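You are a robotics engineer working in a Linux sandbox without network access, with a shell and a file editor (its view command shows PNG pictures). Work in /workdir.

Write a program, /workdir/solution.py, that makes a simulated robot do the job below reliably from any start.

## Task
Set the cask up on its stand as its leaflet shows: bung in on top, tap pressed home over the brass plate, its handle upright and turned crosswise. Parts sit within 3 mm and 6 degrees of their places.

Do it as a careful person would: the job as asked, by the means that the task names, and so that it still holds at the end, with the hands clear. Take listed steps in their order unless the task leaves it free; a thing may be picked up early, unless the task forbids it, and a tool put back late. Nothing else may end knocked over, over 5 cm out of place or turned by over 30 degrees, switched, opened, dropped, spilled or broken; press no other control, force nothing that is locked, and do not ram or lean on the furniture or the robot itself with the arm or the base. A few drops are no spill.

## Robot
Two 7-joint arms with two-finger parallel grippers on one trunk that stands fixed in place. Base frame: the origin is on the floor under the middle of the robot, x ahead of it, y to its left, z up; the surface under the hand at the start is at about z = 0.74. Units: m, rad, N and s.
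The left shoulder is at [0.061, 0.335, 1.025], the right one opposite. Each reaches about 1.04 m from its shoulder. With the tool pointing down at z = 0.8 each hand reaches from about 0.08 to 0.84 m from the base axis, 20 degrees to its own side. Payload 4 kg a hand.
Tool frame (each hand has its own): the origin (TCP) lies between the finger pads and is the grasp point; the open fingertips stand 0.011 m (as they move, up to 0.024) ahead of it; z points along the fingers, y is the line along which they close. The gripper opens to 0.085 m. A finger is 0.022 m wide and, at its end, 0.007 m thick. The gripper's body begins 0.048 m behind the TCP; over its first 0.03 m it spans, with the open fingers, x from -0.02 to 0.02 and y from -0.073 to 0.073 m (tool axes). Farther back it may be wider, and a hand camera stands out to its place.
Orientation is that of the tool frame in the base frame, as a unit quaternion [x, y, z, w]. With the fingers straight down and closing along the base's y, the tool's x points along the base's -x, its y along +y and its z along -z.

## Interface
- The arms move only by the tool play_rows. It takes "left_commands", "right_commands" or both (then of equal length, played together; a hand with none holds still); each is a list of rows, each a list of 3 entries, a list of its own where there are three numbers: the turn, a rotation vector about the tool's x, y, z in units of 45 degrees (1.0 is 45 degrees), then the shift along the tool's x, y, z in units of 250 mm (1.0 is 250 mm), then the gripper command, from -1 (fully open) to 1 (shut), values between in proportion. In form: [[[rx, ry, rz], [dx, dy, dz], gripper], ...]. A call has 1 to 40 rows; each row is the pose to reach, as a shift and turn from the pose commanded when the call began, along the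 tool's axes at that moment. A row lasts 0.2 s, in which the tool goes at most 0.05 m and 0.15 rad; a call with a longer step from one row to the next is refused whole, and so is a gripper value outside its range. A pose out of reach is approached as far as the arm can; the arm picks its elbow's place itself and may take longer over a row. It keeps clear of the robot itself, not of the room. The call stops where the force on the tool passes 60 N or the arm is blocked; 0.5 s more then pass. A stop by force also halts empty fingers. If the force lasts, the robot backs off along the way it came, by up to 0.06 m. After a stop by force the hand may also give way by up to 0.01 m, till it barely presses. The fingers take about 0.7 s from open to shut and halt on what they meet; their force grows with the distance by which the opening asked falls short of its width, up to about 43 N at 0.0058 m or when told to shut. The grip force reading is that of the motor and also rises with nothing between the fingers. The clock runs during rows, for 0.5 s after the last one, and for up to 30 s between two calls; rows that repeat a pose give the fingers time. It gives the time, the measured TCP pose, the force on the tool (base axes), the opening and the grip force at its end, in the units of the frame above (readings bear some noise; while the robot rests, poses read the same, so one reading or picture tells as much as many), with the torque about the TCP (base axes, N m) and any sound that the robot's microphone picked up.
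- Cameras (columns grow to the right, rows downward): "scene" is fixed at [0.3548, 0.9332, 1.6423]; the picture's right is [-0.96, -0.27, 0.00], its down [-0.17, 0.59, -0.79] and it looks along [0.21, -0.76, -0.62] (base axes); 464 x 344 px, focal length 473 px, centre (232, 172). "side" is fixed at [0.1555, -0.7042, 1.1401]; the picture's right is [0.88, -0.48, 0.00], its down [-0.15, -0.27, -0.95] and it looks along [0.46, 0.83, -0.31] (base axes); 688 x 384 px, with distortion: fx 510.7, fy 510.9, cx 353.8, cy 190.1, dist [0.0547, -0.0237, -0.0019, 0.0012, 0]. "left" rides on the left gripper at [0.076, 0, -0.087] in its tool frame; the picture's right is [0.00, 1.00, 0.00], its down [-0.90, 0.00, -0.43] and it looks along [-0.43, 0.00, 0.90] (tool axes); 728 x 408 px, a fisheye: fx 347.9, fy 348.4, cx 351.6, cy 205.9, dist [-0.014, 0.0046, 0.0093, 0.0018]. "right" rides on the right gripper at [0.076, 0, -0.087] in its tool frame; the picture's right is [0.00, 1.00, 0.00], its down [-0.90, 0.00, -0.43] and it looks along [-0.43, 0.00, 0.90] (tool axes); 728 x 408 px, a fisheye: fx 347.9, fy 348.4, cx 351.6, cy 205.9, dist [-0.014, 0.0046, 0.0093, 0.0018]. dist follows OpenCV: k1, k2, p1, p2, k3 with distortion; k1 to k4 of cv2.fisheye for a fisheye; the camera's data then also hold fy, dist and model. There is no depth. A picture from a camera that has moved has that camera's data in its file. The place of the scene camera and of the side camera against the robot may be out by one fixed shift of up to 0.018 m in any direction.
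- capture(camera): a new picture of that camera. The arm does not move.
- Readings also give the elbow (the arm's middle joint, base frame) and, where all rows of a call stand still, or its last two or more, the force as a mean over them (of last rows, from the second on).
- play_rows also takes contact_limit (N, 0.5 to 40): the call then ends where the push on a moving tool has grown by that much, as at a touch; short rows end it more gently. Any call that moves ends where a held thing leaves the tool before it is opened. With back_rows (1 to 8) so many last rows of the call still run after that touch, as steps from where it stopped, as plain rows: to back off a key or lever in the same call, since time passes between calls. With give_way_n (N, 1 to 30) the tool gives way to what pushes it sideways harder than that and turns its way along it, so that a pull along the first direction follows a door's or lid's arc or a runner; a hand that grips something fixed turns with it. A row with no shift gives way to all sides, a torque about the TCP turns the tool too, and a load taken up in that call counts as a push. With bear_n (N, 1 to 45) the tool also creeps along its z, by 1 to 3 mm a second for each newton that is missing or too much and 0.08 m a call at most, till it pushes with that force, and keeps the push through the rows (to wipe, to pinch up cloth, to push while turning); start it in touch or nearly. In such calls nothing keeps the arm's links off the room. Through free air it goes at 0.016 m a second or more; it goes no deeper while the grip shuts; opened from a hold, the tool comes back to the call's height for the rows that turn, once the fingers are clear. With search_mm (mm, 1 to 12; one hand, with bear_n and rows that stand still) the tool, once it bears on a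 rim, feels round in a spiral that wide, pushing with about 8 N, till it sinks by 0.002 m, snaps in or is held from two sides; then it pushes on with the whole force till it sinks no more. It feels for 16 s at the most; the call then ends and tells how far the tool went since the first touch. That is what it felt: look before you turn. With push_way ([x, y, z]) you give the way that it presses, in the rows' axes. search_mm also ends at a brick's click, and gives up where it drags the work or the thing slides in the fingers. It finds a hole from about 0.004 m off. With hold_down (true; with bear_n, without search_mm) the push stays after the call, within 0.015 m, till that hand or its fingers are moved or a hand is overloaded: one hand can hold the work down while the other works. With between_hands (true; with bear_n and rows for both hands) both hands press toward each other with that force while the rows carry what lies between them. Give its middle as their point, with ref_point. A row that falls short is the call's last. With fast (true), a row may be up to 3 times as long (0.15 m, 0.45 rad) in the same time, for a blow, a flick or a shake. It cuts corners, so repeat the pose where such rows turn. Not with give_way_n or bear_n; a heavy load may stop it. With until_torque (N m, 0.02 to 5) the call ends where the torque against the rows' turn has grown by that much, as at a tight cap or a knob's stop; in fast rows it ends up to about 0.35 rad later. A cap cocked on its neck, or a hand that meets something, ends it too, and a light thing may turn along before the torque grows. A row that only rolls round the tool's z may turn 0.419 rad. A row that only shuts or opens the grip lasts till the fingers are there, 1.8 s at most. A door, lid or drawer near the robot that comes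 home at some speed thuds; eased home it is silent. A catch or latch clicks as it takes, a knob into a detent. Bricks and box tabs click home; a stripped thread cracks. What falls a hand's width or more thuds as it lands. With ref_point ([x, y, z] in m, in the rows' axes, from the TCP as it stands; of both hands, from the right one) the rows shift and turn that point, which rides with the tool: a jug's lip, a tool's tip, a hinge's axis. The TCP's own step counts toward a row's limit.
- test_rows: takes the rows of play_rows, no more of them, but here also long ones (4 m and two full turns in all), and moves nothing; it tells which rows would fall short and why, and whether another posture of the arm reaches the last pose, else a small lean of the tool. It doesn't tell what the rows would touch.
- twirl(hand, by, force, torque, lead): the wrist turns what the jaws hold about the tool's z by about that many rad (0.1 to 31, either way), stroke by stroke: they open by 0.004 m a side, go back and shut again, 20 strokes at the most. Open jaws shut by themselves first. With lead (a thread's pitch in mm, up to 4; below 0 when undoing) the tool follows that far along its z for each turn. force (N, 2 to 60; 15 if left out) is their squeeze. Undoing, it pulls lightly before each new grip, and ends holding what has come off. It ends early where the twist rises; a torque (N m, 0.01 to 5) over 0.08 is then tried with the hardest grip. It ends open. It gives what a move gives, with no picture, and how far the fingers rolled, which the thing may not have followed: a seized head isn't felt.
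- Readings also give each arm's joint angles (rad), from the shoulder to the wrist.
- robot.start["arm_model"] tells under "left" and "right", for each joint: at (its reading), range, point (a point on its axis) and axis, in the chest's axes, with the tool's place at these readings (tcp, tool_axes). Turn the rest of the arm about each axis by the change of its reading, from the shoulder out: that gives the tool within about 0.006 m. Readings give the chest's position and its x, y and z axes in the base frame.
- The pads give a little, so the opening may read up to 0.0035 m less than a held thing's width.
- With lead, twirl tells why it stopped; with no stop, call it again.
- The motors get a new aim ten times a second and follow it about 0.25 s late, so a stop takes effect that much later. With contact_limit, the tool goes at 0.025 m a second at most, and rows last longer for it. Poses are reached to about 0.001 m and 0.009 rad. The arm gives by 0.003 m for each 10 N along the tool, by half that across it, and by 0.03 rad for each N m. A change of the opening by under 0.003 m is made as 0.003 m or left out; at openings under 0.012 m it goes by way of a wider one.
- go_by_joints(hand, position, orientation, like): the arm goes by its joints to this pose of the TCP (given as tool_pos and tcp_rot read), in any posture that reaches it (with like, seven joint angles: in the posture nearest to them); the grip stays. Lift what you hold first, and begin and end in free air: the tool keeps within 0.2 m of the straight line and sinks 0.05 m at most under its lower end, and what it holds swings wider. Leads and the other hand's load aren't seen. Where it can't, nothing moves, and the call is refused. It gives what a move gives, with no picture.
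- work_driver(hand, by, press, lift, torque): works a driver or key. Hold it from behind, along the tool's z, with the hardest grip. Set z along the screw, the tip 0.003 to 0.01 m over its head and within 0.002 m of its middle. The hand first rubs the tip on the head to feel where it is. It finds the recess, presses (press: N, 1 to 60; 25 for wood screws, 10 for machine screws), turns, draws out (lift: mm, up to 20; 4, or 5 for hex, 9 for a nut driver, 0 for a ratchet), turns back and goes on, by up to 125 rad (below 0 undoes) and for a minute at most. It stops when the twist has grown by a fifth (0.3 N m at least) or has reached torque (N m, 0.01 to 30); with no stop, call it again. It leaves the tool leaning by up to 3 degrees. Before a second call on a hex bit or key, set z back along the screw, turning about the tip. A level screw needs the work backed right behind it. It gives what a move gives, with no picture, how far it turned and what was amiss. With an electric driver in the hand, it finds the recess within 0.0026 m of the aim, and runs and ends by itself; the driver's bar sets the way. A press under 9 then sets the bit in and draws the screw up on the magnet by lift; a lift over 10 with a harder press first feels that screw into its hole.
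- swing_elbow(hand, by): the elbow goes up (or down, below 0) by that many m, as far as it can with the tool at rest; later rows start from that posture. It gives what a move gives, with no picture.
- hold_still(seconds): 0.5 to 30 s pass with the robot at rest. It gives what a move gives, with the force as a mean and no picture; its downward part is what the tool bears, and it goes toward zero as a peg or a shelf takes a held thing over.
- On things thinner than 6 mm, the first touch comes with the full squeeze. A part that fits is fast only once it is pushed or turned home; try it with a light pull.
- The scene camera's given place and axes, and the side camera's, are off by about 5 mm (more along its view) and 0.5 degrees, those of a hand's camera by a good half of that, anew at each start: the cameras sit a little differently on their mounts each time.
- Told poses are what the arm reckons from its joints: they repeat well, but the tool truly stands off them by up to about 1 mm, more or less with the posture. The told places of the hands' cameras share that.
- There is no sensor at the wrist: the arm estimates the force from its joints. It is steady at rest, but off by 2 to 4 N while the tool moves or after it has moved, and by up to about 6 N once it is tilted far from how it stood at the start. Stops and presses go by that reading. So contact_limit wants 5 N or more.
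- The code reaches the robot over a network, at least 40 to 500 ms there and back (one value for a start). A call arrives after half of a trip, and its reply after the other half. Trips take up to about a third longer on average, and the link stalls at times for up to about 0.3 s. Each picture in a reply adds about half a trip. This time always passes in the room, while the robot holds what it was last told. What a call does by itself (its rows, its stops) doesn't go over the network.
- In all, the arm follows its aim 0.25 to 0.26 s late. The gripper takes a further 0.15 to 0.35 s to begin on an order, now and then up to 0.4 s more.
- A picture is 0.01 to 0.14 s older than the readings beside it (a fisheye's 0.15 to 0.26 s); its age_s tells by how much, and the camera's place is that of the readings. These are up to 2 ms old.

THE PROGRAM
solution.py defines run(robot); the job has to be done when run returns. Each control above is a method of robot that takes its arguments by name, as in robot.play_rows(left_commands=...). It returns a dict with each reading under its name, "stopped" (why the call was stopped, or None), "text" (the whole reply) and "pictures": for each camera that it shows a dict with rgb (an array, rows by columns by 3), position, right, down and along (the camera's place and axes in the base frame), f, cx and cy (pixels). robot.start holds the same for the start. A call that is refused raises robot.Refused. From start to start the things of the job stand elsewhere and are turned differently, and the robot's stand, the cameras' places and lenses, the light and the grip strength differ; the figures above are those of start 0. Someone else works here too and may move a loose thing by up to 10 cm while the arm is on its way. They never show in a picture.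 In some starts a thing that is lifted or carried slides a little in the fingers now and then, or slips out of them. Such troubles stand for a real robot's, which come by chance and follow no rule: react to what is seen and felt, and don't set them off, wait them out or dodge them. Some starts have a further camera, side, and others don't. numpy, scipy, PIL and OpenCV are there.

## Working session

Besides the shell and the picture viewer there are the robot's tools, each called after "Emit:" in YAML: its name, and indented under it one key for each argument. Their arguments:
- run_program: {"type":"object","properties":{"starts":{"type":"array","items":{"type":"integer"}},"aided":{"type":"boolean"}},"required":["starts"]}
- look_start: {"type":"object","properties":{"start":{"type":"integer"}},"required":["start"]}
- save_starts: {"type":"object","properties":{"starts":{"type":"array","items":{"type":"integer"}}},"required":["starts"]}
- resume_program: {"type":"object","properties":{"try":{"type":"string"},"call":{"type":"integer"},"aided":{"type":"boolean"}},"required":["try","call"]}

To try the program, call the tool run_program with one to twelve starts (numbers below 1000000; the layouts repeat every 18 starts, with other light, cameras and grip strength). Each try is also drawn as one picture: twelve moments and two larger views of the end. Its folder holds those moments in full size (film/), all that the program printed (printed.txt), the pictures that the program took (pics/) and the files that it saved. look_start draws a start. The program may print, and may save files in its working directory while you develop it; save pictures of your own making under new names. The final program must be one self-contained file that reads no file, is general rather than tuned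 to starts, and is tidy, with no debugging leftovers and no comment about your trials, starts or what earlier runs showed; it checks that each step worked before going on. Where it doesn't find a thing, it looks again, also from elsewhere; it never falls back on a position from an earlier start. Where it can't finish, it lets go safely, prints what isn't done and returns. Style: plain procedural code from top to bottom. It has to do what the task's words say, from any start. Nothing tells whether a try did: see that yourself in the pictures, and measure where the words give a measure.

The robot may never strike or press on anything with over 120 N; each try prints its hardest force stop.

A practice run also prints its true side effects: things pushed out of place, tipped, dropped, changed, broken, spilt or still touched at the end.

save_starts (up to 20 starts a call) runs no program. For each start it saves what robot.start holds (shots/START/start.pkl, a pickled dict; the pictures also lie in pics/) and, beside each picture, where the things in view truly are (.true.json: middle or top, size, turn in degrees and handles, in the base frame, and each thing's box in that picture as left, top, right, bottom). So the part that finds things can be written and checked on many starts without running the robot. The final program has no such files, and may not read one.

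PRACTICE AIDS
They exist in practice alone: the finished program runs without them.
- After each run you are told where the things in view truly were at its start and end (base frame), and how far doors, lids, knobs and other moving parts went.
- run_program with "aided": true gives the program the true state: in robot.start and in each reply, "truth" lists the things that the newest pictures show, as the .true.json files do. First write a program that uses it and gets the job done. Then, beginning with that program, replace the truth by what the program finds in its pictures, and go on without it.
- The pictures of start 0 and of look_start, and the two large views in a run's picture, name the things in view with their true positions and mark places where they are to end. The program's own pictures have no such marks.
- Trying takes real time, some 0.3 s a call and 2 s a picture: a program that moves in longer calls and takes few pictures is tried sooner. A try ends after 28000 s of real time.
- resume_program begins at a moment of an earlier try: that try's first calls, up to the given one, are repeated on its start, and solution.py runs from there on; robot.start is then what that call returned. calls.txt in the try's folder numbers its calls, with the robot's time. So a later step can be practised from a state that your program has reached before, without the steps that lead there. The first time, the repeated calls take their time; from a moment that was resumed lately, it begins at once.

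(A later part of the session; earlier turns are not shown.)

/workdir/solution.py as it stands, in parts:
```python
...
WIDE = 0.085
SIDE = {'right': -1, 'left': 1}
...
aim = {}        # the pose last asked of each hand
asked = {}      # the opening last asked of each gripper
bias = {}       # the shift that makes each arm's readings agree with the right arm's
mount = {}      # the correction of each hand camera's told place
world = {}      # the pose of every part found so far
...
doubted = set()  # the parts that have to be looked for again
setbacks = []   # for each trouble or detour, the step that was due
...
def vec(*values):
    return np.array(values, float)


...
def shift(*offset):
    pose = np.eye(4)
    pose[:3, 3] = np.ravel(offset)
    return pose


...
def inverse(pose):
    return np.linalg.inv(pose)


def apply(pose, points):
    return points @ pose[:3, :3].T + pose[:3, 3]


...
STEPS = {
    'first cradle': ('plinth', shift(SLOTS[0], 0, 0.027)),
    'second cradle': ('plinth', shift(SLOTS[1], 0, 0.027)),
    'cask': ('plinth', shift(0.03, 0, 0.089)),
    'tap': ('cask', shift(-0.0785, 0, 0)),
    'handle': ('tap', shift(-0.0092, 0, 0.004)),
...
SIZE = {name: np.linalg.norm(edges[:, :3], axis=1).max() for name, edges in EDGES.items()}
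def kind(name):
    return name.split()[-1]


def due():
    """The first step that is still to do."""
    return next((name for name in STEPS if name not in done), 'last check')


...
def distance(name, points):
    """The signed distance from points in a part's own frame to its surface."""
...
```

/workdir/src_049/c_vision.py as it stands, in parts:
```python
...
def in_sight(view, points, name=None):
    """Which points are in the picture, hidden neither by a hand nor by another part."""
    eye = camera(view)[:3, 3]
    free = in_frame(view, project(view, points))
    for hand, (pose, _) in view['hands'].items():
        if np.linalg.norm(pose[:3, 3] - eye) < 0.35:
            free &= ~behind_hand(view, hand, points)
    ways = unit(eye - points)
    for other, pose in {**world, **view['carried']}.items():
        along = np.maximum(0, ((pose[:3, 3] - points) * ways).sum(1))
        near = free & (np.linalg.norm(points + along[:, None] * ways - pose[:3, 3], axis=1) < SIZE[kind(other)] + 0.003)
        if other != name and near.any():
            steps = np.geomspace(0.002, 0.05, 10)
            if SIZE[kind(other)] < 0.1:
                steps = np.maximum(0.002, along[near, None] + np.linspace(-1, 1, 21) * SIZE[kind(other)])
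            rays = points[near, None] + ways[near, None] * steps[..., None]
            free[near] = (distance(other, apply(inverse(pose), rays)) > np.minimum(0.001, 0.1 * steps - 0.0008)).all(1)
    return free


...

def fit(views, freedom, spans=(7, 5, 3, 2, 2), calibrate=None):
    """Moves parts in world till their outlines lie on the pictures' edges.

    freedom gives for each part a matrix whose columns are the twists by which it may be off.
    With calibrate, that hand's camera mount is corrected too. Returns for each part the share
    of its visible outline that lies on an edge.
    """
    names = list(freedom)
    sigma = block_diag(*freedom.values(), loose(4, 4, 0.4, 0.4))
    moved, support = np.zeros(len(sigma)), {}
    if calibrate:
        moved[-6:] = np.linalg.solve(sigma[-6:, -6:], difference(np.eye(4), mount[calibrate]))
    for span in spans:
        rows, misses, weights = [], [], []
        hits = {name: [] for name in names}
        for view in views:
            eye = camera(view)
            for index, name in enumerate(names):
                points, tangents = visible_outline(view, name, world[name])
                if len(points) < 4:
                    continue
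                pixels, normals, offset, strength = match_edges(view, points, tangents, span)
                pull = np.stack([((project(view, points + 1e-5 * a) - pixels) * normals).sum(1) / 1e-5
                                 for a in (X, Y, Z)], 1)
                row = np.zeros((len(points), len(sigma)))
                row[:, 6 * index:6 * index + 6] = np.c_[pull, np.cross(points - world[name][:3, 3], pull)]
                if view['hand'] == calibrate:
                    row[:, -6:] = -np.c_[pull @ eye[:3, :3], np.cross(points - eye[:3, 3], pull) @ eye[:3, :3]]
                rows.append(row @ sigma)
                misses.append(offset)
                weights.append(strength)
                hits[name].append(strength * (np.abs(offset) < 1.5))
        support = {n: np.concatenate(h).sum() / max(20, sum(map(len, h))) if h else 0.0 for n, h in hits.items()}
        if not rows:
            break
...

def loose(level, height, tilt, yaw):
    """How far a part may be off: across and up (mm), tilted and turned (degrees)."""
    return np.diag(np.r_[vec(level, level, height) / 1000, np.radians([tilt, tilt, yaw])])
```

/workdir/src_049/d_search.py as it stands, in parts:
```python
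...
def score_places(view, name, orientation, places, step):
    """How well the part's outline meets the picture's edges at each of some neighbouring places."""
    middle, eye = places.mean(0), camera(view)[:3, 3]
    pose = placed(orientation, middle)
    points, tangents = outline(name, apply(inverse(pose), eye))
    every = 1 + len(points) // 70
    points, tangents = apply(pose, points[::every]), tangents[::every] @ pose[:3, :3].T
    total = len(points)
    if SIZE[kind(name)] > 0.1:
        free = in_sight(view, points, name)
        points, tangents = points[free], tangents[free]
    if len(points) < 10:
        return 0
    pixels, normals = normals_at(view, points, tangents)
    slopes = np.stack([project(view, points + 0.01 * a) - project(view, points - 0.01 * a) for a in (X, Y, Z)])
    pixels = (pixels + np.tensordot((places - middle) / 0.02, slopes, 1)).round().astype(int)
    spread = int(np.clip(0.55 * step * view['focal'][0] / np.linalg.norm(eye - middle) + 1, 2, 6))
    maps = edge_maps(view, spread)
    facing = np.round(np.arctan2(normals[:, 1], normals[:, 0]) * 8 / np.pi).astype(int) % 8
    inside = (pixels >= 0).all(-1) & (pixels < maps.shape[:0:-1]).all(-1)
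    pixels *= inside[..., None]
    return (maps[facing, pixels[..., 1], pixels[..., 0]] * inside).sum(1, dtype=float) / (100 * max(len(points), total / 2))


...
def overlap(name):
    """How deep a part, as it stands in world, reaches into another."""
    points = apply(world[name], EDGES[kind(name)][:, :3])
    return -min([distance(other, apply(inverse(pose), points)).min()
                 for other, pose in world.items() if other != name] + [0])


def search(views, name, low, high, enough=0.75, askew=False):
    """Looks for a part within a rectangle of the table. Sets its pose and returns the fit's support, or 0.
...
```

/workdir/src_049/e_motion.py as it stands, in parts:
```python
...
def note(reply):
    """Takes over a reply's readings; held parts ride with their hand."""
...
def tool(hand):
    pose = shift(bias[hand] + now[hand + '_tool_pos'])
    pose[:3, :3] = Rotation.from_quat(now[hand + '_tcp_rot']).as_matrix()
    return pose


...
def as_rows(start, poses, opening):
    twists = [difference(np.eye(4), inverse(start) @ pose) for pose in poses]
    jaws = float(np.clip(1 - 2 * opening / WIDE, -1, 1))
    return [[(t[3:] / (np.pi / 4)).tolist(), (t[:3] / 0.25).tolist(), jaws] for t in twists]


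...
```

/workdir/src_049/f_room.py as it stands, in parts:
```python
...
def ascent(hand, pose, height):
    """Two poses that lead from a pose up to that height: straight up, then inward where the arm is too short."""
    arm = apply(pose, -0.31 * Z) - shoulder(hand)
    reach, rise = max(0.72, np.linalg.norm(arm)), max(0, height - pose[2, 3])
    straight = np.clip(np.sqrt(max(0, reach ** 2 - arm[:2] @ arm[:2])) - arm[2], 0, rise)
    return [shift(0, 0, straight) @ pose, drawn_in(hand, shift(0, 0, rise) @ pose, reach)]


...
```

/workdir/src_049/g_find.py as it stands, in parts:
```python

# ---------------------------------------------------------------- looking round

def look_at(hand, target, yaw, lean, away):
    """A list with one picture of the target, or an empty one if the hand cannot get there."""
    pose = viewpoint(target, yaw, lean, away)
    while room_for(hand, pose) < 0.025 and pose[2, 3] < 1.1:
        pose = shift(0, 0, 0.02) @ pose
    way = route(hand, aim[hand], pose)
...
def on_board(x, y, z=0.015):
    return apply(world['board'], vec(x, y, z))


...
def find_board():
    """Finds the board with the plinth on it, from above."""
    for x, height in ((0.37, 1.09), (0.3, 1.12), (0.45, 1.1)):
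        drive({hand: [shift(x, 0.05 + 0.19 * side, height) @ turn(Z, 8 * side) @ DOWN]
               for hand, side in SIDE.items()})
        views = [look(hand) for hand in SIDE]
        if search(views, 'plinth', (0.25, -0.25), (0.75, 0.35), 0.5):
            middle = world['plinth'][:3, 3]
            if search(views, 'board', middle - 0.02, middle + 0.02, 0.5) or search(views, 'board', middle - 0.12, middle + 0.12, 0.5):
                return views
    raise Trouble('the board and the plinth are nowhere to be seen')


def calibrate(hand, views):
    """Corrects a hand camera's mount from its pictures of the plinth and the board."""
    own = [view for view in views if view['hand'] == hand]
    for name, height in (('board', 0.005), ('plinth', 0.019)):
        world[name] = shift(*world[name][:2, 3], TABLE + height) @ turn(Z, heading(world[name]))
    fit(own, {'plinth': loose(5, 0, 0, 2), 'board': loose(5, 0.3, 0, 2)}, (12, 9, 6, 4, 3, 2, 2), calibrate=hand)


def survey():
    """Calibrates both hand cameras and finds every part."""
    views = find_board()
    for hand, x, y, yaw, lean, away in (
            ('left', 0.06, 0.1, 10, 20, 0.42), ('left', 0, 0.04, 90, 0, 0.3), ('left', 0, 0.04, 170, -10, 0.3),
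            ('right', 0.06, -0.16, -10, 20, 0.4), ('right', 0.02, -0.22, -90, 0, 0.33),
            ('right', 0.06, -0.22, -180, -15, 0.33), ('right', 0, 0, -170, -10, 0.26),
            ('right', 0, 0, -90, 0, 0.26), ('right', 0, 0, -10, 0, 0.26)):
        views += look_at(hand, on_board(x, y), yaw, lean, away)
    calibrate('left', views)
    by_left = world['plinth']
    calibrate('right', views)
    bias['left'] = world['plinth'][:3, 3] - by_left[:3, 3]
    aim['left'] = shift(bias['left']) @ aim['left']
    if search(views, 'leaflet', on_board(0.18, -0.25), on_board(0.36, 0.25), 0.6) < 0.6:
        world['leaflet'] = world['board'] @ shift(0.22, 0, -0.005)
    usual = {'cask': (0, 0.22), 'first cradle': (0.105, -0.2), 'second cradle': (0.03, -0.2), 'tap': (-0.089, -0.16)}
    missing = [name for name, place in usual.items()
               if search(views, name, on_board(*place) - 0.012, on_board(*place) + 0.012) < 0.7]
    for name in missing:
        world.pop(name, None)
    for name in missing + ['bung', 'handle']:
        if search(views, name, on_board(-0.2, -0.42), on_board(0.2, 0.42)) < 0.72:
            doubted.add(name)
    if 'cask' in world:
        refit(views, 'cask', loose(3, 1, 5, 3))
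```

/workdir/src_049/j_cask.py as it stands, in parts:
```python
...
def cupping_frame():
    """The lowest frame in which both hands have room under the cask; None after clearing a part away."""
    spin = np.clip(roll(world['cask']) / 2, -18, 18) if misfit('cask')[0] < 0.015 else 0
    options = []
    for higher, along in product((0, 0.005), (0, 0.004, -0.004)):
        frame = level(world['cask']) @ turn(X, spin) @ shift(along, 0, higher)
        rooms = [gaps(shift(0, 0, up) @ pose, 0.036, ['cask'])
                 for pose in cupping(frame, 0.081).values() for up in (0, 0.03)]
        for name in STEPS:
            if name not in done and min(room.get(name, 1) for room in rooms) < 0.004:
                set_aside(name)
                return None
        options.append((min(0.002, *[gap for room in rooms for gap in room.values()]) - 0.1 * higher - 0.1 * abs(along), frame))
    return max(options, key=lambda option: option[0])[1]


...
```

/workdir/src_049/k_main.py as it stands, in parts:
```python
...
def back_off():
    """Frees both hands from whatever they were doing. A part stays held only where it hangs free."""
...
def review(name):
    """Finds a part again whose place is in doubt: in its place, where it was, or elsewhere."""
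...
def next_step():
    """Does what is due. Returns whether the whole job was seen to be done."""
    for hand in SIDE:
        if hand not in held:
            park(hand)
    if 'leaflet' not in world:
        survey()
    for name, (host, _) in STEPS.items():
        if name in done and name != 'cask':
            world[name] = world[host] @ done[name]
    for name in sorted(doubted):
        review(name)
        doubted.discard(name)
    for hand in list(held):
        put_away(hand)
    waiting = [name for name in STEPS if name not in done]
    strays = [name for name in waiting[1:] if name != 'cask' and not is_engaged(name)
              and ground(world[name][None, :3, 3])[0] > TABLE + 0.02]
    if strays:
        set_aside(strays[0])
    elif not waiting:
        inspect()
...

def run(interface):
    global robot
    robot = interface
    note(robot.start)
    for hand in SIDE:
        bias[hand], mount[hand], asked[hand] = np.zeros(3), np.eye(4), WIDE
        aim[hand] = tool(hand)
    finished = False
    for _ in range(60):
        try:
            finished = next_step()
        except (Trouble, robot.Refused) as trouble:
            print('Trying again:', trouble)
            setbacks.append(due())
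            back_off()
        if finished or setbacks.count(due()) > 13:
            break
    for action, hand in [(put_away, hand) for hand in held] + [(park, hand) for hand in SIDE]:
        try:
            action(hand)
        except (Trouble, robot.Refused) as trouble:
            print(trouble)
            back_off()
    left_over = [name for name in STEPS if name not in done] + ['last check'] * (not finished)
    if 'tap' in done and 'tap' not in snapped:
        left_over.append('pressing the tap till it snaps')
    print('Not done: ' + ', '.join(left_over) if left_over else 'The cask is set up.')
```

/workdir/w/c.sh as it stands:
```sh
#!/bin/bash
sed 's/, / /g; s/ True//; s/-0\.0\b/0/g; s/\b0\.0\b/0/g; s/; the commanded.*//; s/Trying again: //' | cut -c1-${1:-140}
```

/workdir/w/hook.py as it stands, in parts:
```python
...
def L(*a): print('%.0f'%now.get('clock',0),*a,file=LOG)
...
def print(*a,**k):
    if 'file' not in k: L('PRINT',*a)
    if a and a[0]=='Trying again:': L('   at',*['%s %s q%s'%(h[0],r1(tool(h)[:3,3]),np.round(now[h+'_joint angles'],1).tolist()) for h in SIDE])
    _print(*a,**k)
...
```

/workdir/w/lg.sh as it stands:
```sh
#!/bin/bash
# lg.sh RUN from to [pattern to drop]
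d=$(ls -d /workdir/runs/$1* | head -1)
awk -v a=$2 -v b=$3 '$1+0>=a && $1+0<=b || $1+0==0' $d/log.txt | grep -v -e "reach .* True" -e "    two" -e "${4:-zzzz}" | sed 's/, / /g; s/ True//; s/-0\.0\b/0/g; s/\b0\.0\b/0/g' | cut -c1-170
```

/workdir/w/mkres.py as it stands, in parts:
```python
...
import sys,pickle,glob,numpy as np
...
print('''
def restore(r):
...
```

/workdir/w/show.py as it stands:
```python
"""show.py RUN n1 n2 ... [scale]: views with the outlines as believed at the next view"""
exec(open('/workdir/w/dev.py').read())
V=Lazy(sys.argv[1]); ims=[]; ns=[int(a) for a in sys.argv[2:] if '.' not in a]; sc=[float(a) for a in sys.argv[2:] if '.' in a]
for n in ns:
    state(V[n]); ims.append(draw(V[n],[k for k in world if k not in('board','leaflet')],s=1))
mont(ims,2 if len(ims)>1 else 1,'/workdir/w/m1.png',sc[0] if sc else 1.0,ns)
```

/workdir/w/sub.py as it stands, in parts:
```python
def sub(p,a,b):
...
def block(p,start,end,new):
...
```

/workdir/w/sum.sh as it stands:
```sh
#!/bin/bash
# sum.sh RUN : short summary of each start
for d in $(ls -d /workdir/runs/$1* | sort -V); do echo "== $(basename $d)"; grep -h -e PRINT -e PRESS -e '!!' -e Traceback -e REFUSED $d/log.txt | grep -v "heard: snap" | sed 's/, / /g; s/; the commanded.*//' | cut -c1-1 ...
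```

```bash
cd /workdir && cat > /tmp/e.py <<'E'
exec(open('/workdir/w/sub.py').read())
# shadowing locals
sub('src/c_vision.py','''    for other, pose in {**world, **view['carried']}.items():
        along = np.maximum(0, ((pose[:3, 3] - points) * ways).sum(1))
        near = free & (np.linalg.norm(points + along[:, None] * ways - pose[:3, 3], axis=1) < SIZE[kind(other)] + 0.003)
        if other != name and near.any():
            steps = np.geomspace(0.002, 0.05, 10)
            if SIZE[kind(other)] < 0.1:
                steps = np.maximum(0.002, along[near, None] + np.linspace(-1, 1, 21) * SIZE[kind(other)])
            rays = points[near, None] + ways[near, None] * steps[..., None]
            free[near] = (distance(other, apply(inverse(pose), rays)) > np.minimum(0.001, 0.1 * steps - 0.0008)).all(1)
''','''    for thing, pose in {**world, **view['carried']}.items():
        size, along = SIZE[kind(thing)], np.maximum(0, ((pose[:3, 3] - points) * ways).sum(1))
        near = free & (np.linalg.norm(points + along[:, None] * ways - pose[:3, 3], axis=1) < size + 0.003)
        if thing != name and near.any():
            steps = np.geomspace(0.002, 0.05, 10)
            if size < 0.1:
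                steps = np.maximum(0.002, along[near, None] + np.linspace(-1, 1, 21) * size)
            rays = apply(inverse(pose), points[near, None] + ways[near, None] * steps[..., None])
            free[near] = (distance(thing, rays) > np.minimum(0.001, 0.1 * steps - 0.0008)).all(1)
''')
s=open('/workdir/src/c_vision.py').read()
s=s.replace('calibrate=None','remount=None').replace('With calibrate, that','With remount, that').replace('if calibrate:','if remount:').replace('mount[calibrate]','mount[remount]').replace("== calibrate:","== remount:")
s=s.replace('def loose(level, height, tilt, yaw):','def loose(across, height, tilt, yaw):').replace('vec(level, level, height)','vec(across, across, height)')
assert 'calibrate' not in s
open('/workdir/src/c_vision.py','w').write(s)
sub('src/g_find.py','calibrate=hand)','remount=hand)')
sub('src/d_search.py','''    return -min([distance(other, apply(inverse(pose), points)).min()
                 for other, pose in world.items() if other != name] + [0])''','''    return -min([distance(thing, apply(inverse(pose), points)).min()
                 for thing, pose in world.items() if thing != name] + [0])''')
sub('src/d_search.py','''    return (maps[facing, pixels[..., 1], pixels[..., 0]] * inside).sum(1, dtype=float) / (100 * max(len(points), total / 2))
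''','''    hits = maps[facing, pixels[..., 1], pixels[..., 0]] * inside
    return hits.sum(1, dtype=float) / (100 * max(len(points), total / 2))
''')
sub('src/e_motion.py','''    jaws = float(np.clip(1 - 2 * opening / WIDE, -1, 1))
    return [[(t[3:] / (np.pi / 4)).tolist(), (t[:3] / 0.25).tolist(), jaws] for t in twists]''','''    grip = float(np.clip(1 - 2 * opening / WIDE, -1, 1))
    return [[(t[3:] / (np.pi / 4)).tolist(), (t[:3] / 0.25).tolist(), grip] for t in twists]''')
sub('src/f_room.py','''    straight = np.clip(np.sqrt(max(0, reach ** 2 - arm[:2] @ arm[:2])) - arm[2], 0, rise)
    return [shift(0, 0, straight) @ pose,''','''    plumb = np.clip(np.sqrt(max(0, reach ** 2 - arm[:2] @ arm[:2])) - arm[2], 0, rise)
    return [shift(0, 0, plumb) @ pose,''')
sub('src/g_find.py','''            if search(views, 'board', middle - 0.02, middle + 0.02, 0.5) or search(views, 'board', middle - 0.12, middle + 0.12, 0.5):
''','''            if any(search(views, 'board', middle - span, middle + span, 0.5) for span in (0.02, 0.12)):
''')
sub('src/j_cask.py','''        options.append((min(0.002, *[gap for room in rooms for gap in room.values()]) - 0.1 * higher - 0.1 * abs(along), frame))
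''','''        least = min(0.002, *[gap for room in rooms for gap in room.values()])
        options.append((least - 0.1 * higher - 0.1 * abs(along), frame))
''')
sub('src/g_find.py','''    bias['left'] = world['plinth'][:3, 3] - by_left[:3, 3]
    aim['left'] = shift(bias['left']) @ aim['left']
    if search(views, 'leaflet', on_board(0.18, -0.25), on_board(0.36, 0.25), 0.6) < 0.6:
        world['leaflet'] = world['board'] @ shift(0.22, 0, -0.005)
    usual = {'cask': (0, 0.22), 'first cradle': (0.105, -0.2), 'second cradle': (0.03, -0.2), 'tap': (-0.089, -0.16)}
    missing = [name for name, place in usual.items()
               if search(views, name, on_board(*place) - 0.012, on_board(*place) + 0.012) < 0.7]
''','''    offset = world['plinth'][:3, 3] - by_left[:3, 3]
    bias['left'], aim['left'] = bias['left'] + offset, shift(offset) @ aim['left']
    find_leaflet(views)
    missing = [name for name, place in LAID_OUT.items()
               if search(views, name, on_board(*place) - 0.012, on_board(*place) + 0.012) < 0.7]
''')
sub('src/g_find.py','''def survey():
''','''def find_leaflet(views):
    """Finds the leaflet, which stands behind the board, so that the hands can keep clear of it."""
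    for hand in SIDE:
        if search(views, 'leaflet', on_board(0.18, -0.25), on_board(0.36, 0.25), 0.6) > 0.6:
            return
        world.pop('leaflet', None)
        views = views + look_at(hand, on_board(0.22, 0.1 * SIDE[hand], 0.1), 0, 35, 0.42)
    search(views, 'leaflet', on_board(0.16, -0.4), on_board(0.5, 0.4), 0.6)


def survey():
''')
sub('src/g_find.py','''# ---------------------------------------------------------------- looking round

''','''# ---------------------------------------------------------------- looking round

# where the board keeps its large parts; they are looked for there first
LAID_OUT = {'cask': (0, 0.22), 'first cradle': (0.105, -0.2), 'second cradle': (0.03, -0.2), 'tap': (-0.089, -0.16)}


''')
sub('src/k_main.py','''    if 'leaflet' not in world:
        survey()
''','''    if not all(name in world or name in doubted for name in STEPS):
        survey()
''')
sub('src/k_main.py','''    for name in sorted(doubted):
        review(name)
        doubted.discard(name)
''','''    for name in ('plinth', *STEPS):
        if name in doubted:
            review(name)
            doubted.discard(name)
''')
block('src/k_main.py','def run(interface):',None,'''def attempt(action, *arguments):
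    """Returns what an action returns; after a trouble, it frees the hands and returns None."""
    try:
        return action(*arguments)
    except Exception as trouble:
        print('Setback:', trouble)
        setbacks.append(due())
    with suppress(robot.Refused):
        back_off()
    return None


def run(interface):
    global robot
    robot = interface
    note(robot.start)
    for hand in SIDE:
        bias[hand], mount[hand], asked[hand] = np.zeros(3), np.eye(4), WIDE
        aim[hand] = tool(hand)
    for _ in range(60):
        finished = attempt(next_step)
        if finished or setbacks.count(due()) > 13:
            break
    for hand in list(held):
        attempt(put_away, hand)
    for hand in SIDE:
        attempt(park, hand)
    left_over = [name for name in STEPS if name not in done] + ['last check'] * (not finished)
    if 'tap' in done and 'tap' not in snapped:
        left_over.append('pressing the tap till it snaps')
    print('Not done: ' + ', '.join(left_over) if left_over else 'The cask is set up.')
''')
sub('w/hook.py',"""    if a and a[0]=='Trying again:': L(""","""    if a and a[0]=='Setback:' and not isinstance(a[1],Trouble): L(traceback.format_exc())
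    if a and a[0]=='Setback:': L(""")
E
python3 /tmp/e.py && w/mk.sh && awk 'length>120' solution.py | wc -l && python3 -m pyflakes solution.py; w/mk.sh w/hook.py; grep -n "Trying again" w/*.sh w/*.py | head
```

```text
0
w/c.sh:2:sed 's/, / /g; s/ True//; s/-0\.0\b/0/g; s/\b0\.0\b/0/g; s/; the commanded.*//; s/Trying again: //' | cut -c1-${1:-140}
w/mkres.py:18:            print('Trying again:', trouble); setbacks.append(due()); back_off()
w/st.py:16:            print('Trying again:', trouble); setbacks.append(due()); back_off()
python3.13: No module named pyflakes
```

Emit:
run_program:
  starts: [28,30,33,34,23,27,24]
  aided: true

```text
start 28: the program ran to its end; ended at 2054 s after 1068 calls; force stops 0; side effects: cask key on the floor; picture: runs/050_start28/film.png
truly, at the start (base frame, m): cask cradle middle [0.589, -0.05, 0.781], turned -90.0 degrees; cask cradle middle [0.664, -0.05, 0.781], turned -90.0 degrees; small oak cask middle [0.559, 0.37, 0.803], turned -90.0 degrees; tap handle middle [0.572, -0.169, 0.775], turned 127.0 degrees; wooden bung middle [0.436, -0.174, 0.765], turned 91.0 degrees; wooden cask tap middle [0.47, -0.01, 0.761], turned -90.0 degrees; cask plinth middle [0.559, 0.15, 0.759], turned -90.0 degrees; cask work board middle [0.559, 0.15, 0.756], turned -90.0 degrees
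truly, at the end (base frame, m): cask cradle middle [0.549, 0.152, 0.786], turned -90.0 degrees; cask cradle middle [0.629, 0.151, 0.786], turned -90.0 degrees; small oak cask middle [0.587, 0.151, 0.848], turned -91.0 degrees; tap handle middle [0.862, -1.366, 0.006], turned 1.0 degrees; wooden bung middle [0.436, -0.174, 0.765], turned 91.0 degrees; wooden cask tap middle [0.509, 0.152, 0.848], turned -91.0 degrees; cask plinth middle [0.559, 0.151, 0.759], turned -90.0 degrees; cask work board middle [0.559, 0.15, 0.756], turned -90.0 degrees
Setback: the right arm was stopped: stopped in row 18 (right hand): the held thing left the tool; the commanded pose is now the measured one
Setback: there is no way to take the handle
Setback: there is no way to take the handle
Setback: there is no way to take the handle
Setback: there is no way to take the handle
Setback: there is no way to take the handle
Setback: the right arm was stopped: stopped in row 30 (right hand): the held thing left the tool; the commanded pose is now the measured one
Setback: the handle is nowhere to be seen
Setback: the handle is nowhere to be seen
Setback: the handle is nowhere to be seen
Setback: the handle is nowhere to be seen
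Setback: the handle is nowhere to be seen
Setback: the handle is nowhere to be seen
Not done: handle, bung, last check
2054 s robot, 1938 s real, done 4 setbacks ['handle', 'handle', 'handle', 'handle', 'handle', 'handle', 'handle', 'handle', 'handle', 'handle', 'handle', 'handle', 'handle', 'handle']

start 30: the program ran to its end; ended at 633 s after 444 calls; force stops 0; side effects: none; picture: runs/050_start30/film.png
truly, at the start (base frame, m): cask cradle middle [0.489, -0.1, 0.781], turned -90.0 degrees; cask cradle middle [0.564, -0.1, 0.781], turned -90.0 degrees; small oak cask middle [0.459, 0.32, 0.803], turned -90.0 degrees; tap handle middle [0.329, -0.17, 0.775], turned 121.0 degrees; wooden bung middle [0.381, -0.01, 0.765], turned -136.0 degrees; wooden cask tap middle [0.37, -0.06, 0.761], turned -90.0 degrees; cask plinth middle [0.459, 0.1, 0.759], turned -90.0 degrees; cask work board middle [0.459, 0.1, 0.756], turned -90.0 degrees
truly, at the end (base frame, m): cask cradle middle [0.448, 0.1, 0.786], turned -90.0 degrees; cask cradle middle [0.529, 0.1, 0.786], turned -90.0 degrees; small oak cask middle [0.487, 0.1, 0.848], turned -90.0 degrees; tap handle middle [0.4, 0.101, 0.852], turned -90.0 degrees; wooden bung middle [0.488, 0.101, 0.902], turned -92.0 degrees; wooden cask tap middle [0.409, 0.1, 0.848], turned -90.0 degrees; cask plinth middle [0.458, 0.1, 0.759], turned -90.0 degrees
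Setback: the right arm was stopped: stopped in row 4 (right hand): the held thing left the tool; the commanded pose is now the measured one
The cask is set up.
633 s robot, 658 s real, done 6 setbacks ['second cradle']

start 33: the program ran to its end; ended at 581 s after 419 calls; force stops 0; side effects: none; picture: runs/050_start33/film.png
truly, at the start (base frame, m): cask cradle middle [0.539, -0.15, 0.781], turned -90.0 degrees; cask cradle middle [0.614, -0.15, 0.781], turned -90.0 degrees; small oak cask middle [0.509, 0.27, 0.803], turned -90.0 degrees; tap handle middle [0.431, 0.149, 0.775], turned 13.0 degrees; wooden bung middle [0.364, -0.293, 0.765], turned 118.0 degrees; wooden cask tap middle [0.42, -0.11, 0.761], turned -90.0 degrees; cask plinth middle [0.509, 0.05, 0.759], turned -90.0 degrees; cask work board middle [0.509, 0.05, 0.756], turned -90.0 degrees
truly, at the end (base frame, m): cask cradle middle [0.497, 0.051, 0.786], turned -90.0 degrees; cask cradle middle [0.578, 0.051, 0.786], turned -90.0 degrees; small oak cask middle [0.538, 0.051, 0.848], turned -90.0 degrees; tap handle middle [0.451, 0.052, 0.852], turned 91.0 degrees; wooden bung middle [0.538, 0.051, 0.902], turned 162.0 degrees; wooden cask tap middle [0.46, 0.051, 0.848], turned -90.0 degrees
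The cask is set up.
581 s robot, 607 s real, done 6 setbacks []

start 34: the program ran to its end; ended at 761 s after 452 calls; force stops 0; side effects: none; picture: runs/050_start34/film.png
truly, at the start (base frame, m): cask cradle middle [0.539, -0.2, 0.781], turned -90.0 degrees; cask cradle middle [0.614, -0.2, 0.781], turned -90.0 degrees; small oak cask middle [0.509, 0.22, 0.803], turned -90.0 degrees; tap handle middle [0.401, -0.093, 0.775], turned -176.0 degrees; wooden bung middle [0.36, 0.019, 0.765], turned -85.0 degrees; wooden cask tap middle [0.42, -0.16, 0.761], turned -90.0 degrees; cask plinth middle [0.509, 0.0, 0.759], turned -90.0 degrees; cask work board middle [0.509, 0.0, 0.756], turned -90.0 degrees; cask leaflet middle [0.843, -0.055, 0.873], turned -94.0 degrees
truly, at the end (base frame, m): cask cradle middle [0.499, 0.002, 0.786], turned -90.0 degrees; cask cradle middle [0.579, 0.002, 0.786], turned -90.0 degrees; small oak cask middle [0.539, 0.002, 0.848], turned -90.0 degrees; tap handle middle [0.452, 0.002, 0.852], turned -90.0 degrees; wooden bung middle [0.538, 0.003, 0.902], turned -40.0 degrees; wooden cask tap middle [0.461, 0.002, 0.848], turned -90.0 degrees; chocolate carton middle [0.434, 0.745, 0.75], turned -90.0 degrees
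Setback: the right arm was stopped: stopped in row 10 (right hand): the held thing left the tool; the commanded pose is now the measured one
The cask is set up.
761 s robot, 737 s real, done 6 setbacks ['second cradle']

start 23: the program ran to its end; ended at 807 s after 470 calls; force stops 0; side effects: none; picture: runs/050_start23/film.png
truly, at the start (base frame, m): cask cradle middle [0.489, -0.15, 0.781], turned -90.0 degrees; cask cradle middle [0.564, -0.15, 0.781], turned -90.0 degrees; small oak cask middle [0.459, 0.27, 0.803], turned -90.0 degrees; tap handle middle [0.607, -0.23, 0.756], turned -87.0 degrees; wooden bung middle [0.341, -0.278, 0.765], turned -14.0 degrees; wooden cask tap middle [0.37, -0.11, 0.761], turned -90.0 degrees; cask plinth middle [0.459, 0.05, 0.759], turned -90.0 degrees; cask work board middle [0.459, 0.05, 0.756], turned -90.0 degrees; cask leaflet middle [0.828, 0.113, 0.873], turned -85.0 degrees
truly, at the end (base frame, m): cask cradle middle [0.449, 0.05, 0.786], turned -90.0 degrees; cask cradle middle [0.529, 0.05, 0.786], turned -90.0 degrees; small oak cask middle [0.488, 0.05, 0.848], turned -90.0 degrees; tap handle middle [0.402, 0.05, 0.852], turned 90.0 degrees; wooden bung middle [0.488, 0.051, 0.902], turned 32.0 degrees; wooden cask tap middle [0.41, 0.05, 0.848], turned -90.0 degrees
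Setback: the cask does not sit right
The cask is set up.
806 s robot, 778 s real, done 6 setbacks ['cask']

start 27: the program ran to its end; ended at 750 s after 539 calls; force stops 0; side effects: none; picture: runs/050_start27/film.png
truly, at the start (base frame, m): cask cradle middle [0.489, -0.25, 0.781], turned -90.0 degrees; cask cradle middle [0.564, -0.25, 0.781], turned -90.0 degrees; small oak cask middle [0.459, 0.17, 0.803], turned -90.0 degrees; tap handle middle [0.314, -0.067, 0.775], turned -109.0 degrees; wooden bung middle [0.605, -0.224, 0.765], turned -53.0 degrees; wooden cask tap middle [0.37, -0.21, 0.761], turned -90.0 degrees; cask plinth middle [0.459, -0.05, 0.759], turned -90.0 degrees; cask work board middle [0.459, -0.05, 0.756], turned -90.0 degrees; cask leaflet middle [0.827, 0.062, 0.873], turned -94.0 degrees
truly, at the end (base frame, m): cask cradle middle [0.449, -0.05, 0.786], turned -90.0 degrees; cask cradle middle [0.529, -0.049, 0.786], turned -90.0 degrees; small oak cask middle [0.488, -0.049, 0.848], turned -89.0 degrees; tap handle middle [0.402, -0.05, 0.852], turned -91.0 degrees; wooden bung middle [0.489, -0.05, 0.902], turned -7.0 degrees; wooden cask tap middle [0.41, -0.05, 0.848], turned -89.0 degrees; cask plinth middle [0.459, -0.05, 0.759], turned -90.0 degrees; cask work board middle [0.459, -0.05, 0.756], turned -90.0 degrees
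Setback: the tap is not where it was
Setback: the tap has not snapped home
The cask is set up.
750 s robot, 801 s real, done 6 setbacks ['tap', 'tap']

start 24: the program ran to its end; ended at 621 s after 478 calls; force stops 0; side effects: none; picture: runs/050_start24/film.png
truly, at the start (base frame, m): cask cradle middle [0.589, -0.2, 0.781], turned -90.0 degrees; cask cradle middle [0.664, -0.2, 0.781], turned -90.0 degrees; small oak cask middle [0.559, 0.22, 0.803], turned -90.0 degrees; tap handle middle [0.453, -0.258, 0.775], turned -153.0 degrees; wooden bung middle [0.417, -0.205, 0.765], turned -74.0 degrees; wooden cask tap middle [0.47, -0.16, 0.761], turned -90.0 degrees; cask plinth middle [0.559, 0.0, 0.759], turned -90.0 degrees; cask work board middle [0.559, 0.0, 0.756], turned -90.0 degrees
truly, at the end (base frame, m): cask cradle middle [0.549, 0.002, 0.786], turned -90.0 degrees; cask cradle middle [0.629, 0.001, 0.786], turned -90.0 degrees; small oak cask middle [0.589, 0.001, 0.848], turned -90.0 degrees; tap handle middle [0.502, 0.002, 0.852], turned -90.0 degrees; wooden bung middle [0.589, 0.001, 0.902], turned -29.0 degrees; wooden cask tap middle [0.511, 0.002, 0.848], turned -90.0 degrees; chocolate carton middle [0.484, 0.745, 0.75], turned -90.0 degrees
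Setback: the cask does not sit right
The cask is set up.
621 s robot, 647 s real, done 6 setbacks ['cask']
```

```bash
cd /workdir; w/sum.sh 050_start28; grep -n "plan handle" runs/050_start28/log.txt | head -3
```

```text
== 050_start28
422 PRESS snap True forces [(-37 37) (-4 5) (-4 4) (-5 3) (0 0)] cap ([60 48] [48 37])
496     !! 321 ['heard: thud' 'stopped in row 18 (right hand): the held thing left the tool
500 PRINT Setback: the right arm was stopped: stopped in row 18 (right hand): the held thing left the tool
525 PRINT Setback: there is no way to take the handle
556 PRINT Setback: there is no way to take the handle
584 PRINT Setback: there is no way to take the handle
612 PRINT Setback: there is no way to take the handle
638 PRINT Setback: there is no way to take the handle
728     !! 454 ['heard: thud thud thud thud' 'stopped in row 30 (right hand): the held thing left the tool
735 PRINT Setback: the right arm was stopped: stopped in row 30 (right hand): the held thing left the tool
735     !! 455 ['heard: thud']
952 PRINT Setback: the handle is nowhere to be seen
1169 PRINT Setback: the handle is nowhere to be seen
1387 PRINT Setback: the handle is nowhere to be seen
1606 PRINT Setback: the handle is nowhere to be seen
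1827 PRINT Setback: the handle is nowhere to be seen
2046 PRINT Setback: the handle is nowhere to be seen
2054 PRINT Not done: handle bung last check
2054 PRINT 2054 s robot 1938 s real done 4 setbacks ['handle' 'handle' 'handle' 'handle' 'handle' 'handle' 'handle' 'handle' 'handle' 'handle' 'handle
470 SEATED tap B [559 151] y-90 | cask[29 0 848] y-91 t90 tap[-49 1 848] y-91 t90
151:481 plan handle 1s right open 52 hold [4.0, -0.0, 30.7] pick yaw -144 [-0.1, 0.1] goal yaw -1 [-2.1, -0.5]
164:525 plan handle 0s none
165:525 plan handle 2s none
```

View /workdir/runs/050_start28/film.png

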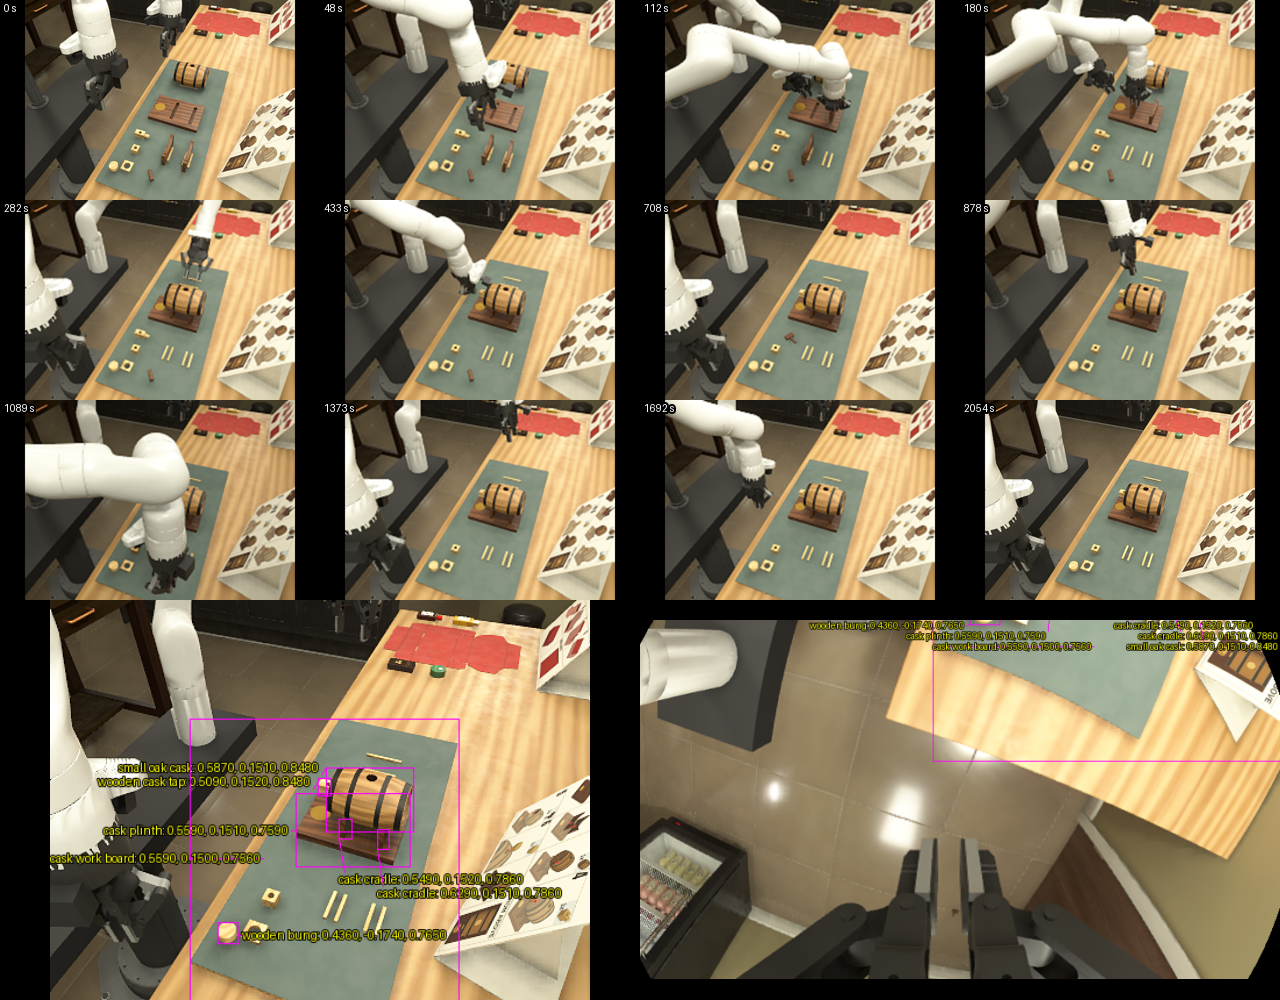

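```bash
cd /workdir && w/lg.sh 050_start28 478 740 | w/c.sh 170 | cut -c1-170 | head -90
```

```text
481 plan handle 1s right open 52 hold [4.0 0 30.7] pick yaw -144 [-0.1 0.1] goal yaw -1 [-2.1 -0.5]
486   refit handle v[49] 1.00 d [-0.1 0 -0.2] [0 0.3 0.5] err [-0.1 -0.7 0] tilt 0
490   refit handle v[49 50] 0.99 d [-0.1 -0.1 0] [0 0.1 -0.1] err [-0.3 -0.8 0] tilt 0
496     !! 321 ['heard: thud' 'stopped in row 18 (right hand): the held thing left the tool
500 PRINT Setback: the right arm was stopped: stopped in row 18 (right hand): the held thing left the tool
500    at r [552.9 -23.5 1009.3] q[0.3 0.8 -0.6 0.9 0.4 1.5 1.2] l [449.8 430.3 1059.3] q[-0.6 0.3 -0.5 1.5 0.1 1.4 2.0]
525   refit handle v[51 52 53] False 0.08 d [0 0 0] [0 0 0] err [-17.6 -13.7 220.5] tilt 80
525   search handle: 0.92 (3 views 6s)
525 plan handle 0s none
525 plan handle 2s none
525 plan handle 0s none
525 plan handle 0s none
525 plan handle 0s none
525 plan handle 1s none
525 PRINT Setback: there is no way to take the handle
525    at r [524.3 -30.6 1055.6] q[0.6 0.4 -0.1 1.3 0.2 1.2 -0.7] l [449.9 430.2 1059.3] q[-0.6 0.3 -0.5 1.5 0.1 1.4 2.0]
556   refit handle v[54 55 56] 0.90 d [0 -0.8 1.2] [0.5 -0.8 -1.4] err [-0.3 -1.1 -0.8] tilt 80
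556 plan handle 0s none
556 plan handle 2s none
556 plan handle 0s none
556 plan handle 0s none
556 plan handle 0s none
556 plan handle 1s none
556 PRINT Setback: there is no way to take the handle
556    at r [541.9 -16.7 931.8] q[0.7 0.6 0.1 1.5 0.1 0.9 -0.6] l [449.8 430.2 1059.3] q[-0.6 0.3 -0.5 1.5 0.1 1.4 2.0]
584   refit handle v[57 58 59] 0.92 d [-0.1 0 0] [0.4 -0.8 -0.1] err [-0.4 -1.1 -0.7] tilt 80
584 plan handle 0s none
584 plan handle 2s none
584 plan handle 0s none
584 plan handle 0s none
584 plan handle 0s none
584 plan handle 1s none
584 PRINT Setback: there is no way to take the handle
584    at r [542.5 -17.8 933.0] q[0.8 0.6 0.3 1.5 -0.1 0.9 -0.5] l [449.9 430.1 1059.3] q[-0.6 0.3 -0.5 1.5 0.1 1.4 2.0]
593   joints right [0.1 0.2 0.2 1.6 0 1.4 2.0]
612   refit handle v[60 61 62] 0.89 d [0 0.1 0.4] [0.1 -0.3 -0.1] err [-0.4 -1.0 -0.3] tilt 80
612 plan handle 0s none
612 plan handle 1s none
612 plan handle 0s none
612 plan handle 0s none
612 plan handle 0s none
612 plan handle 0s none
612 PRINT Setback: there is no way to take the handle
612    at r [541.8 -17.6 932.4] q[0.6 0.6 0 1.5 0.2 0.9 -0.7] l [449.9 430.2 1059.3] q[-0.6 0.3 -0.5 1.5 0.1 1.4 2.0]
638   refit handle v[63 64 65] 0.92 d [-0.2 0.2 0.5] [0.3 -0.4 0.6] err [-0.6 -0.8 0.2] tilt 80
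638 plan handle 0s none
638 plan handle 2s none
638 plan handle 0s none
638 plan handle 0s none
638 plan handle 0s none
638 plan handle 0s none
638 PRINT Setback: there is no way to take the handle
638    at r [541.9 -17.2 933.0] q[0.8 0.6 0.2 1.5 0 0.9 -0.5] l [449.9 430.2 1059.3] q[-0.6 0.3 -0.5 1.5 0.1 1.4 2.0]
647   joints right [0 0.2 0 1.6 0 1.4 1.9]
667   refit handle v[66 67 68] 0.93 d [-0.1 0 0.5] [0.1 -1.1 -0.2] err [-0.8 -0.7 0.8] tilt 80
667 plan handle 0s none
667 plan handle 3s right open 52 hold [21.5 0 12.4] pick yaw -157 [-2.4 5.8] goal yaw -30 [-5.0 -8.7]
673   refit handle v[69] 0.76 d [1.2 -0.2 0] [0.1 0 2.5] err [0.5 -1.0 0.7] tilt 80
676   refit handle v[69 70] 0.70 d [0.4 0.2 -0.7] [0.1 -0.2 0.1] err [0.9 -0.8 0] tilt 80
691   grip v[71] 0.49 0s w 37.2 d [0.1 0.3 -2.6] [0 7.9 0] err [-1.8 0.5 3.6] tilt 85
698   advance right gone 0.5 of 12.0 lag [-2.5 -2.6 -6.5] F [2.8 1.4 8.2] moved [0 0.2 -0.5]
704   refit handle v[72] 0.88 d [-0.5 -1.7 -0.3] [0.4 1.2 0.2] err [-2.1 0 3.3] tilt 90
708   reach left left hand would fall short: row 9 10 11 12 13 (row 9: joint 4 at its end (1 is at the shoulder); short by 0.01 m and 0.035 rad; another posture of the ar
708 plan handle 1s right open 52 hold [17.7 0 23.3] pick yaw -210 [-22.1 -37.6] goal yaw 0 [-2.1 -45.5]
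717   refit handle v[73] 0.94 d [0.8 -0.2 0] [-0.1 -0.2 -0.1] err [-1.2 -0.2 3.2] tilt 90
717   refit bung v[73] 0.93 d [-1.0 0.9 0] [0 0 0] err [-1.0 0.4 -0.1] tilt 0
720   refit handle v[73 74] 0.85 d [0.5 -0.4 -0.8] [0 0.1 -0.1] err [-0.7 -0.6 2.4] tilt 90
728   reach right right hand would fall short: row 32 33 34 35 36 37 (row 32: joint 7 at its end (1 is at the shoulder); short by 0.001 m and 0.559 rad; another posture o
728     !! 454 ['heard: thud thud thud thud' 'stopped in row 30 (right hand): the held thing left the tool
735 PRINT Setback: the right arm was stopped: stopped in row 30 (right hand): the held thing left the tool
735    at r [450.6 -326.7 1060.0] q[-0.4 0.2 -0.5 1.6 0.1 1.3 1.8] l [449.9 430.2 1059.3] q[-0.6 0.3 -0.5 1.5 0.1 1.4 2.0]
735     !! 455 ['heard: thud']
```

```bash
cd /workdir && cat w/dev.py w/show.py w/mkres.py | head -90; python3 w/show.py 050_start28 55 71 1.0 2>&1 | tail -3
```

```text
import sys,glob,pickle,json,time
sys.path.insert(0,'/workdir/w')
from mont import mont
for f in sorted(glob.glob('/workdir/src/[a-y]_*.py')): exec(compile(open(f).read(),f,'exec'))
np.set_printoptions(precision=4,suppress=True,linewidth=170)
mount.update(left=np.eye(4),right=np.eye(4)); bias.update(left=np.zeros(3),right=np.zeros(3))
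def toolof(r,h):
    T=np.eye(4); T[:3,:3]=Rotation.from_quat(r[h+'_tcp_rot']).as_matrix(); T[:3,3]=r[h+'_tool_pos']; return T
CM=np.eye(4); _a=np.radians(25.55); CM[:3,:3]=np.array([[0,1,0],[-np.cos(_a),0,-np.sin(_a)],[-np.sin(_a),0,np.cos(_a)]]).T; CM[:3,3]=[0.076,0,-0.0865]
def lv(f,h='right',w=None):
    d=pickle.load(open(glob.glob('/workdir/runs/'+f.replace('/','*/')+'.pkl')[0],'rb'))
    v=make_view(h,d['pic'],None,w if w is not None else d['r'].get(h+'_width',0.085)); v['tool']=v['told']@inverse(CM); v['truth']=d.get('truth'); return v
def draw(v,names=None,s=2,crop=None):
    im=cv2.resize(np.clip(v['image'],0,255).astype(np.uint8)[:,:,::-1],None,fx=s,fy=s,interpolation=cv2.INTER_CUBIC)
    for n in names or world:
        P,T=visible_outline(v,n,world[n])
        if len(P)==0: continue
        q,nn,o,st=match_edges(v,P,T,2)
        for a,b,c in zip(q,o,st):
            cv2.circle(im,tuple(np.round(((a+0.5)*s-0.5)*16).astype(int)),16,(0,255,0) if c>0.5 and abs(b)<1.3 else (0,0,255),-1,cv2.LINE_AA,4)
    if crop is not None:
        c=project(v,world[crop[0]][:3,3]); r=crop[1]*s; im=cv2.getRectSubPix(im,(2*r,2*r),tuple((c*s).tolist()))
    return im
def ps(T): return '%s %s'%(np.round(T[:3,3]*1000,2),np.round(np.degrees(Rotation.from_matrix(T[:3,:3]).as_rotvec()),2))
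def groups(views,name,span=2):
    """mean miss (mm) per edge group as a best shift vector, for tuning sizes"""
    k=kind(name); keep=EDGES[k],SHAPES[k]
    items=[('e',e) for e in keep[1][0]]+[('s',s) for s in keep[1][1]]
    for t,e in items:
        EDGES[k]=e if t=='e' else keep[0][:0]; SHAPES[k]=(keep[1][0],[e] if t=='s' else [])
        J=[];O=[]
        for v in views:
            pose=v.get('pose',world[name])
            P,T=visible_outline(v,name,pose)
            if len(P)<1: continue
            q,n,o,st=match_edges(v,P,T,span)
            pull=np.stack([((project(v,P+1e-5*a)-q)*n).sum(1)/1e-5 for a in(X,Y,Z)],1)@pose[:3,:3]
            L=apply(inverse(pose),P)
            if t=='s': rad=unit(L-np.outer(L@e[0],e[0]))
            elif np.ptp(e[:,3:6],axis=0).max()>1: rad=unit(L-e[:,:3].mean(0)); ax=unit(np.cross(e[0,3:6],e[3,3:6])); rad=unit(rad-np.outer(rad@ax,ax))
            else: rad=0*L
            ok=st>0.6; J.append(np.c_[pull,(pull*rad).sum(1)][ok]/1000); O.append(o[ok])
        if J and sum(map(len,O))>8:
            J=np.vstack(J);O=np.concatenate(O); x=np.zeros(4)
            for it in range(5):
                W=J.T/(1+((O-J@x)/0.6)**2); x=np.linalg.solve(W@J+np.eye(4)*1.0,W@O)
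            if t=='s' or len(e)>3: print('  ',t,np.round(e[:,:3].mean(0)*1000,1) if t=='e' else (e[1].mean(),e[2].mean()),'n',len(O),'dxyz,dr',np.round(x,2),'rms %.2f'%np.std(O-J@x))
    EDGES[k],SHAPES[k]=keep
def load(run):
    V=[]
    for f in sorted(glob.glob('/workdir/runs/%s/v[0-9]*.pkl'%run)):
        d=pickle.load(open(f,'rb')); p=d['pic']; p['rgb']=cv2.imdecode(p['rgb'],1)
        v=make_view(d['hand'],p,d['tool'],d['w'])
        for k in('truth','world','mount','held','clock'): v[k]=d[k]
        v['bias']=d.get('bias',dict(bias)); v['carried']={x[0]:d['world'][x[0]] for x in d['held'].values()}
        v['n']=len(V); V.append(v)
    return V
def from_truth(V):
    W={}
    for v in V:
        cr=sorted([t for t in v['truth'] if 'cradle' in t['name']],key=lambda t:t['centre'][0])
        for t in v['truth']:
            k=t['name'].split()[-1]; T=shift(t['centre'])@turn(Z,t['yaw']+90)
            if k=='cradle':
                if len(cr)==2: W['near cradle' if t is cr[0] else 'far cradle']=T
            elif 'cask work board'==t['name']: W[k]=shift(0,0,-0.011)@T
            elif k=='handle' and t['tilt']>60: W[k]=shift(t['centre'])@turn(Z,t['yaw']+90)@turn(Y,-90)
            elif t['name']=='cask leaflet': W[k]=T@shift(-0.0965,0,-0.133)
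            elif k in SHAPES and k not in('leaflet','board'): W[k]=T
    return W
def rgb(v): return np.clip(v['image'],0,255).astype(np.uint8)[:,:,::-1].copy()

def start_views(i):
    s=pickle.load(open('/workdir/shots/%d/start.pkl'%i,'rb')); V=[]
    for h in SIDE:
        v=make_view(h,s['pictures'][h],{k:(toolof(s,k),0.085) for k in SIDE}); V.append(v)
        v['truth']=json.load(open('/workdir/shots/%d/pics/000_%s.true.json'%(i,h)))['things']+json.load(open('/workdir/shots/%d/pics/000_scene.true.json'%i))['things']
        v['truth']=list({(t['name'],tuple(t['centre'])):t for t in v['truth']}.values())
    return V

def state(v):
    for a,k in((world,'world'),(mount,'mount'),(held,'held'),(bias,'bias')): a.clear(); a.update(v[k])

class Lazy:
    def __init__(s,run): s.run=glob.glob('/workdir/runs/%s*'%run)[0]
    def __getitem__(s,n):
        d=pickle.load(open('%s/v%03d.pkl'%(s.run,n),'rb')); p=d['pic']; p['rgb']=cv2.imdecode(p['rgb'],1)
        v=d['view']; v['image']=cv2.GaussianBlur(np.asarray(p['rgb'],np.float32),(0,0),0.6)
        for k in('truth','world','mount','held','clock','bias'): v[k]=d[k]
        v['n']=n; return v
```

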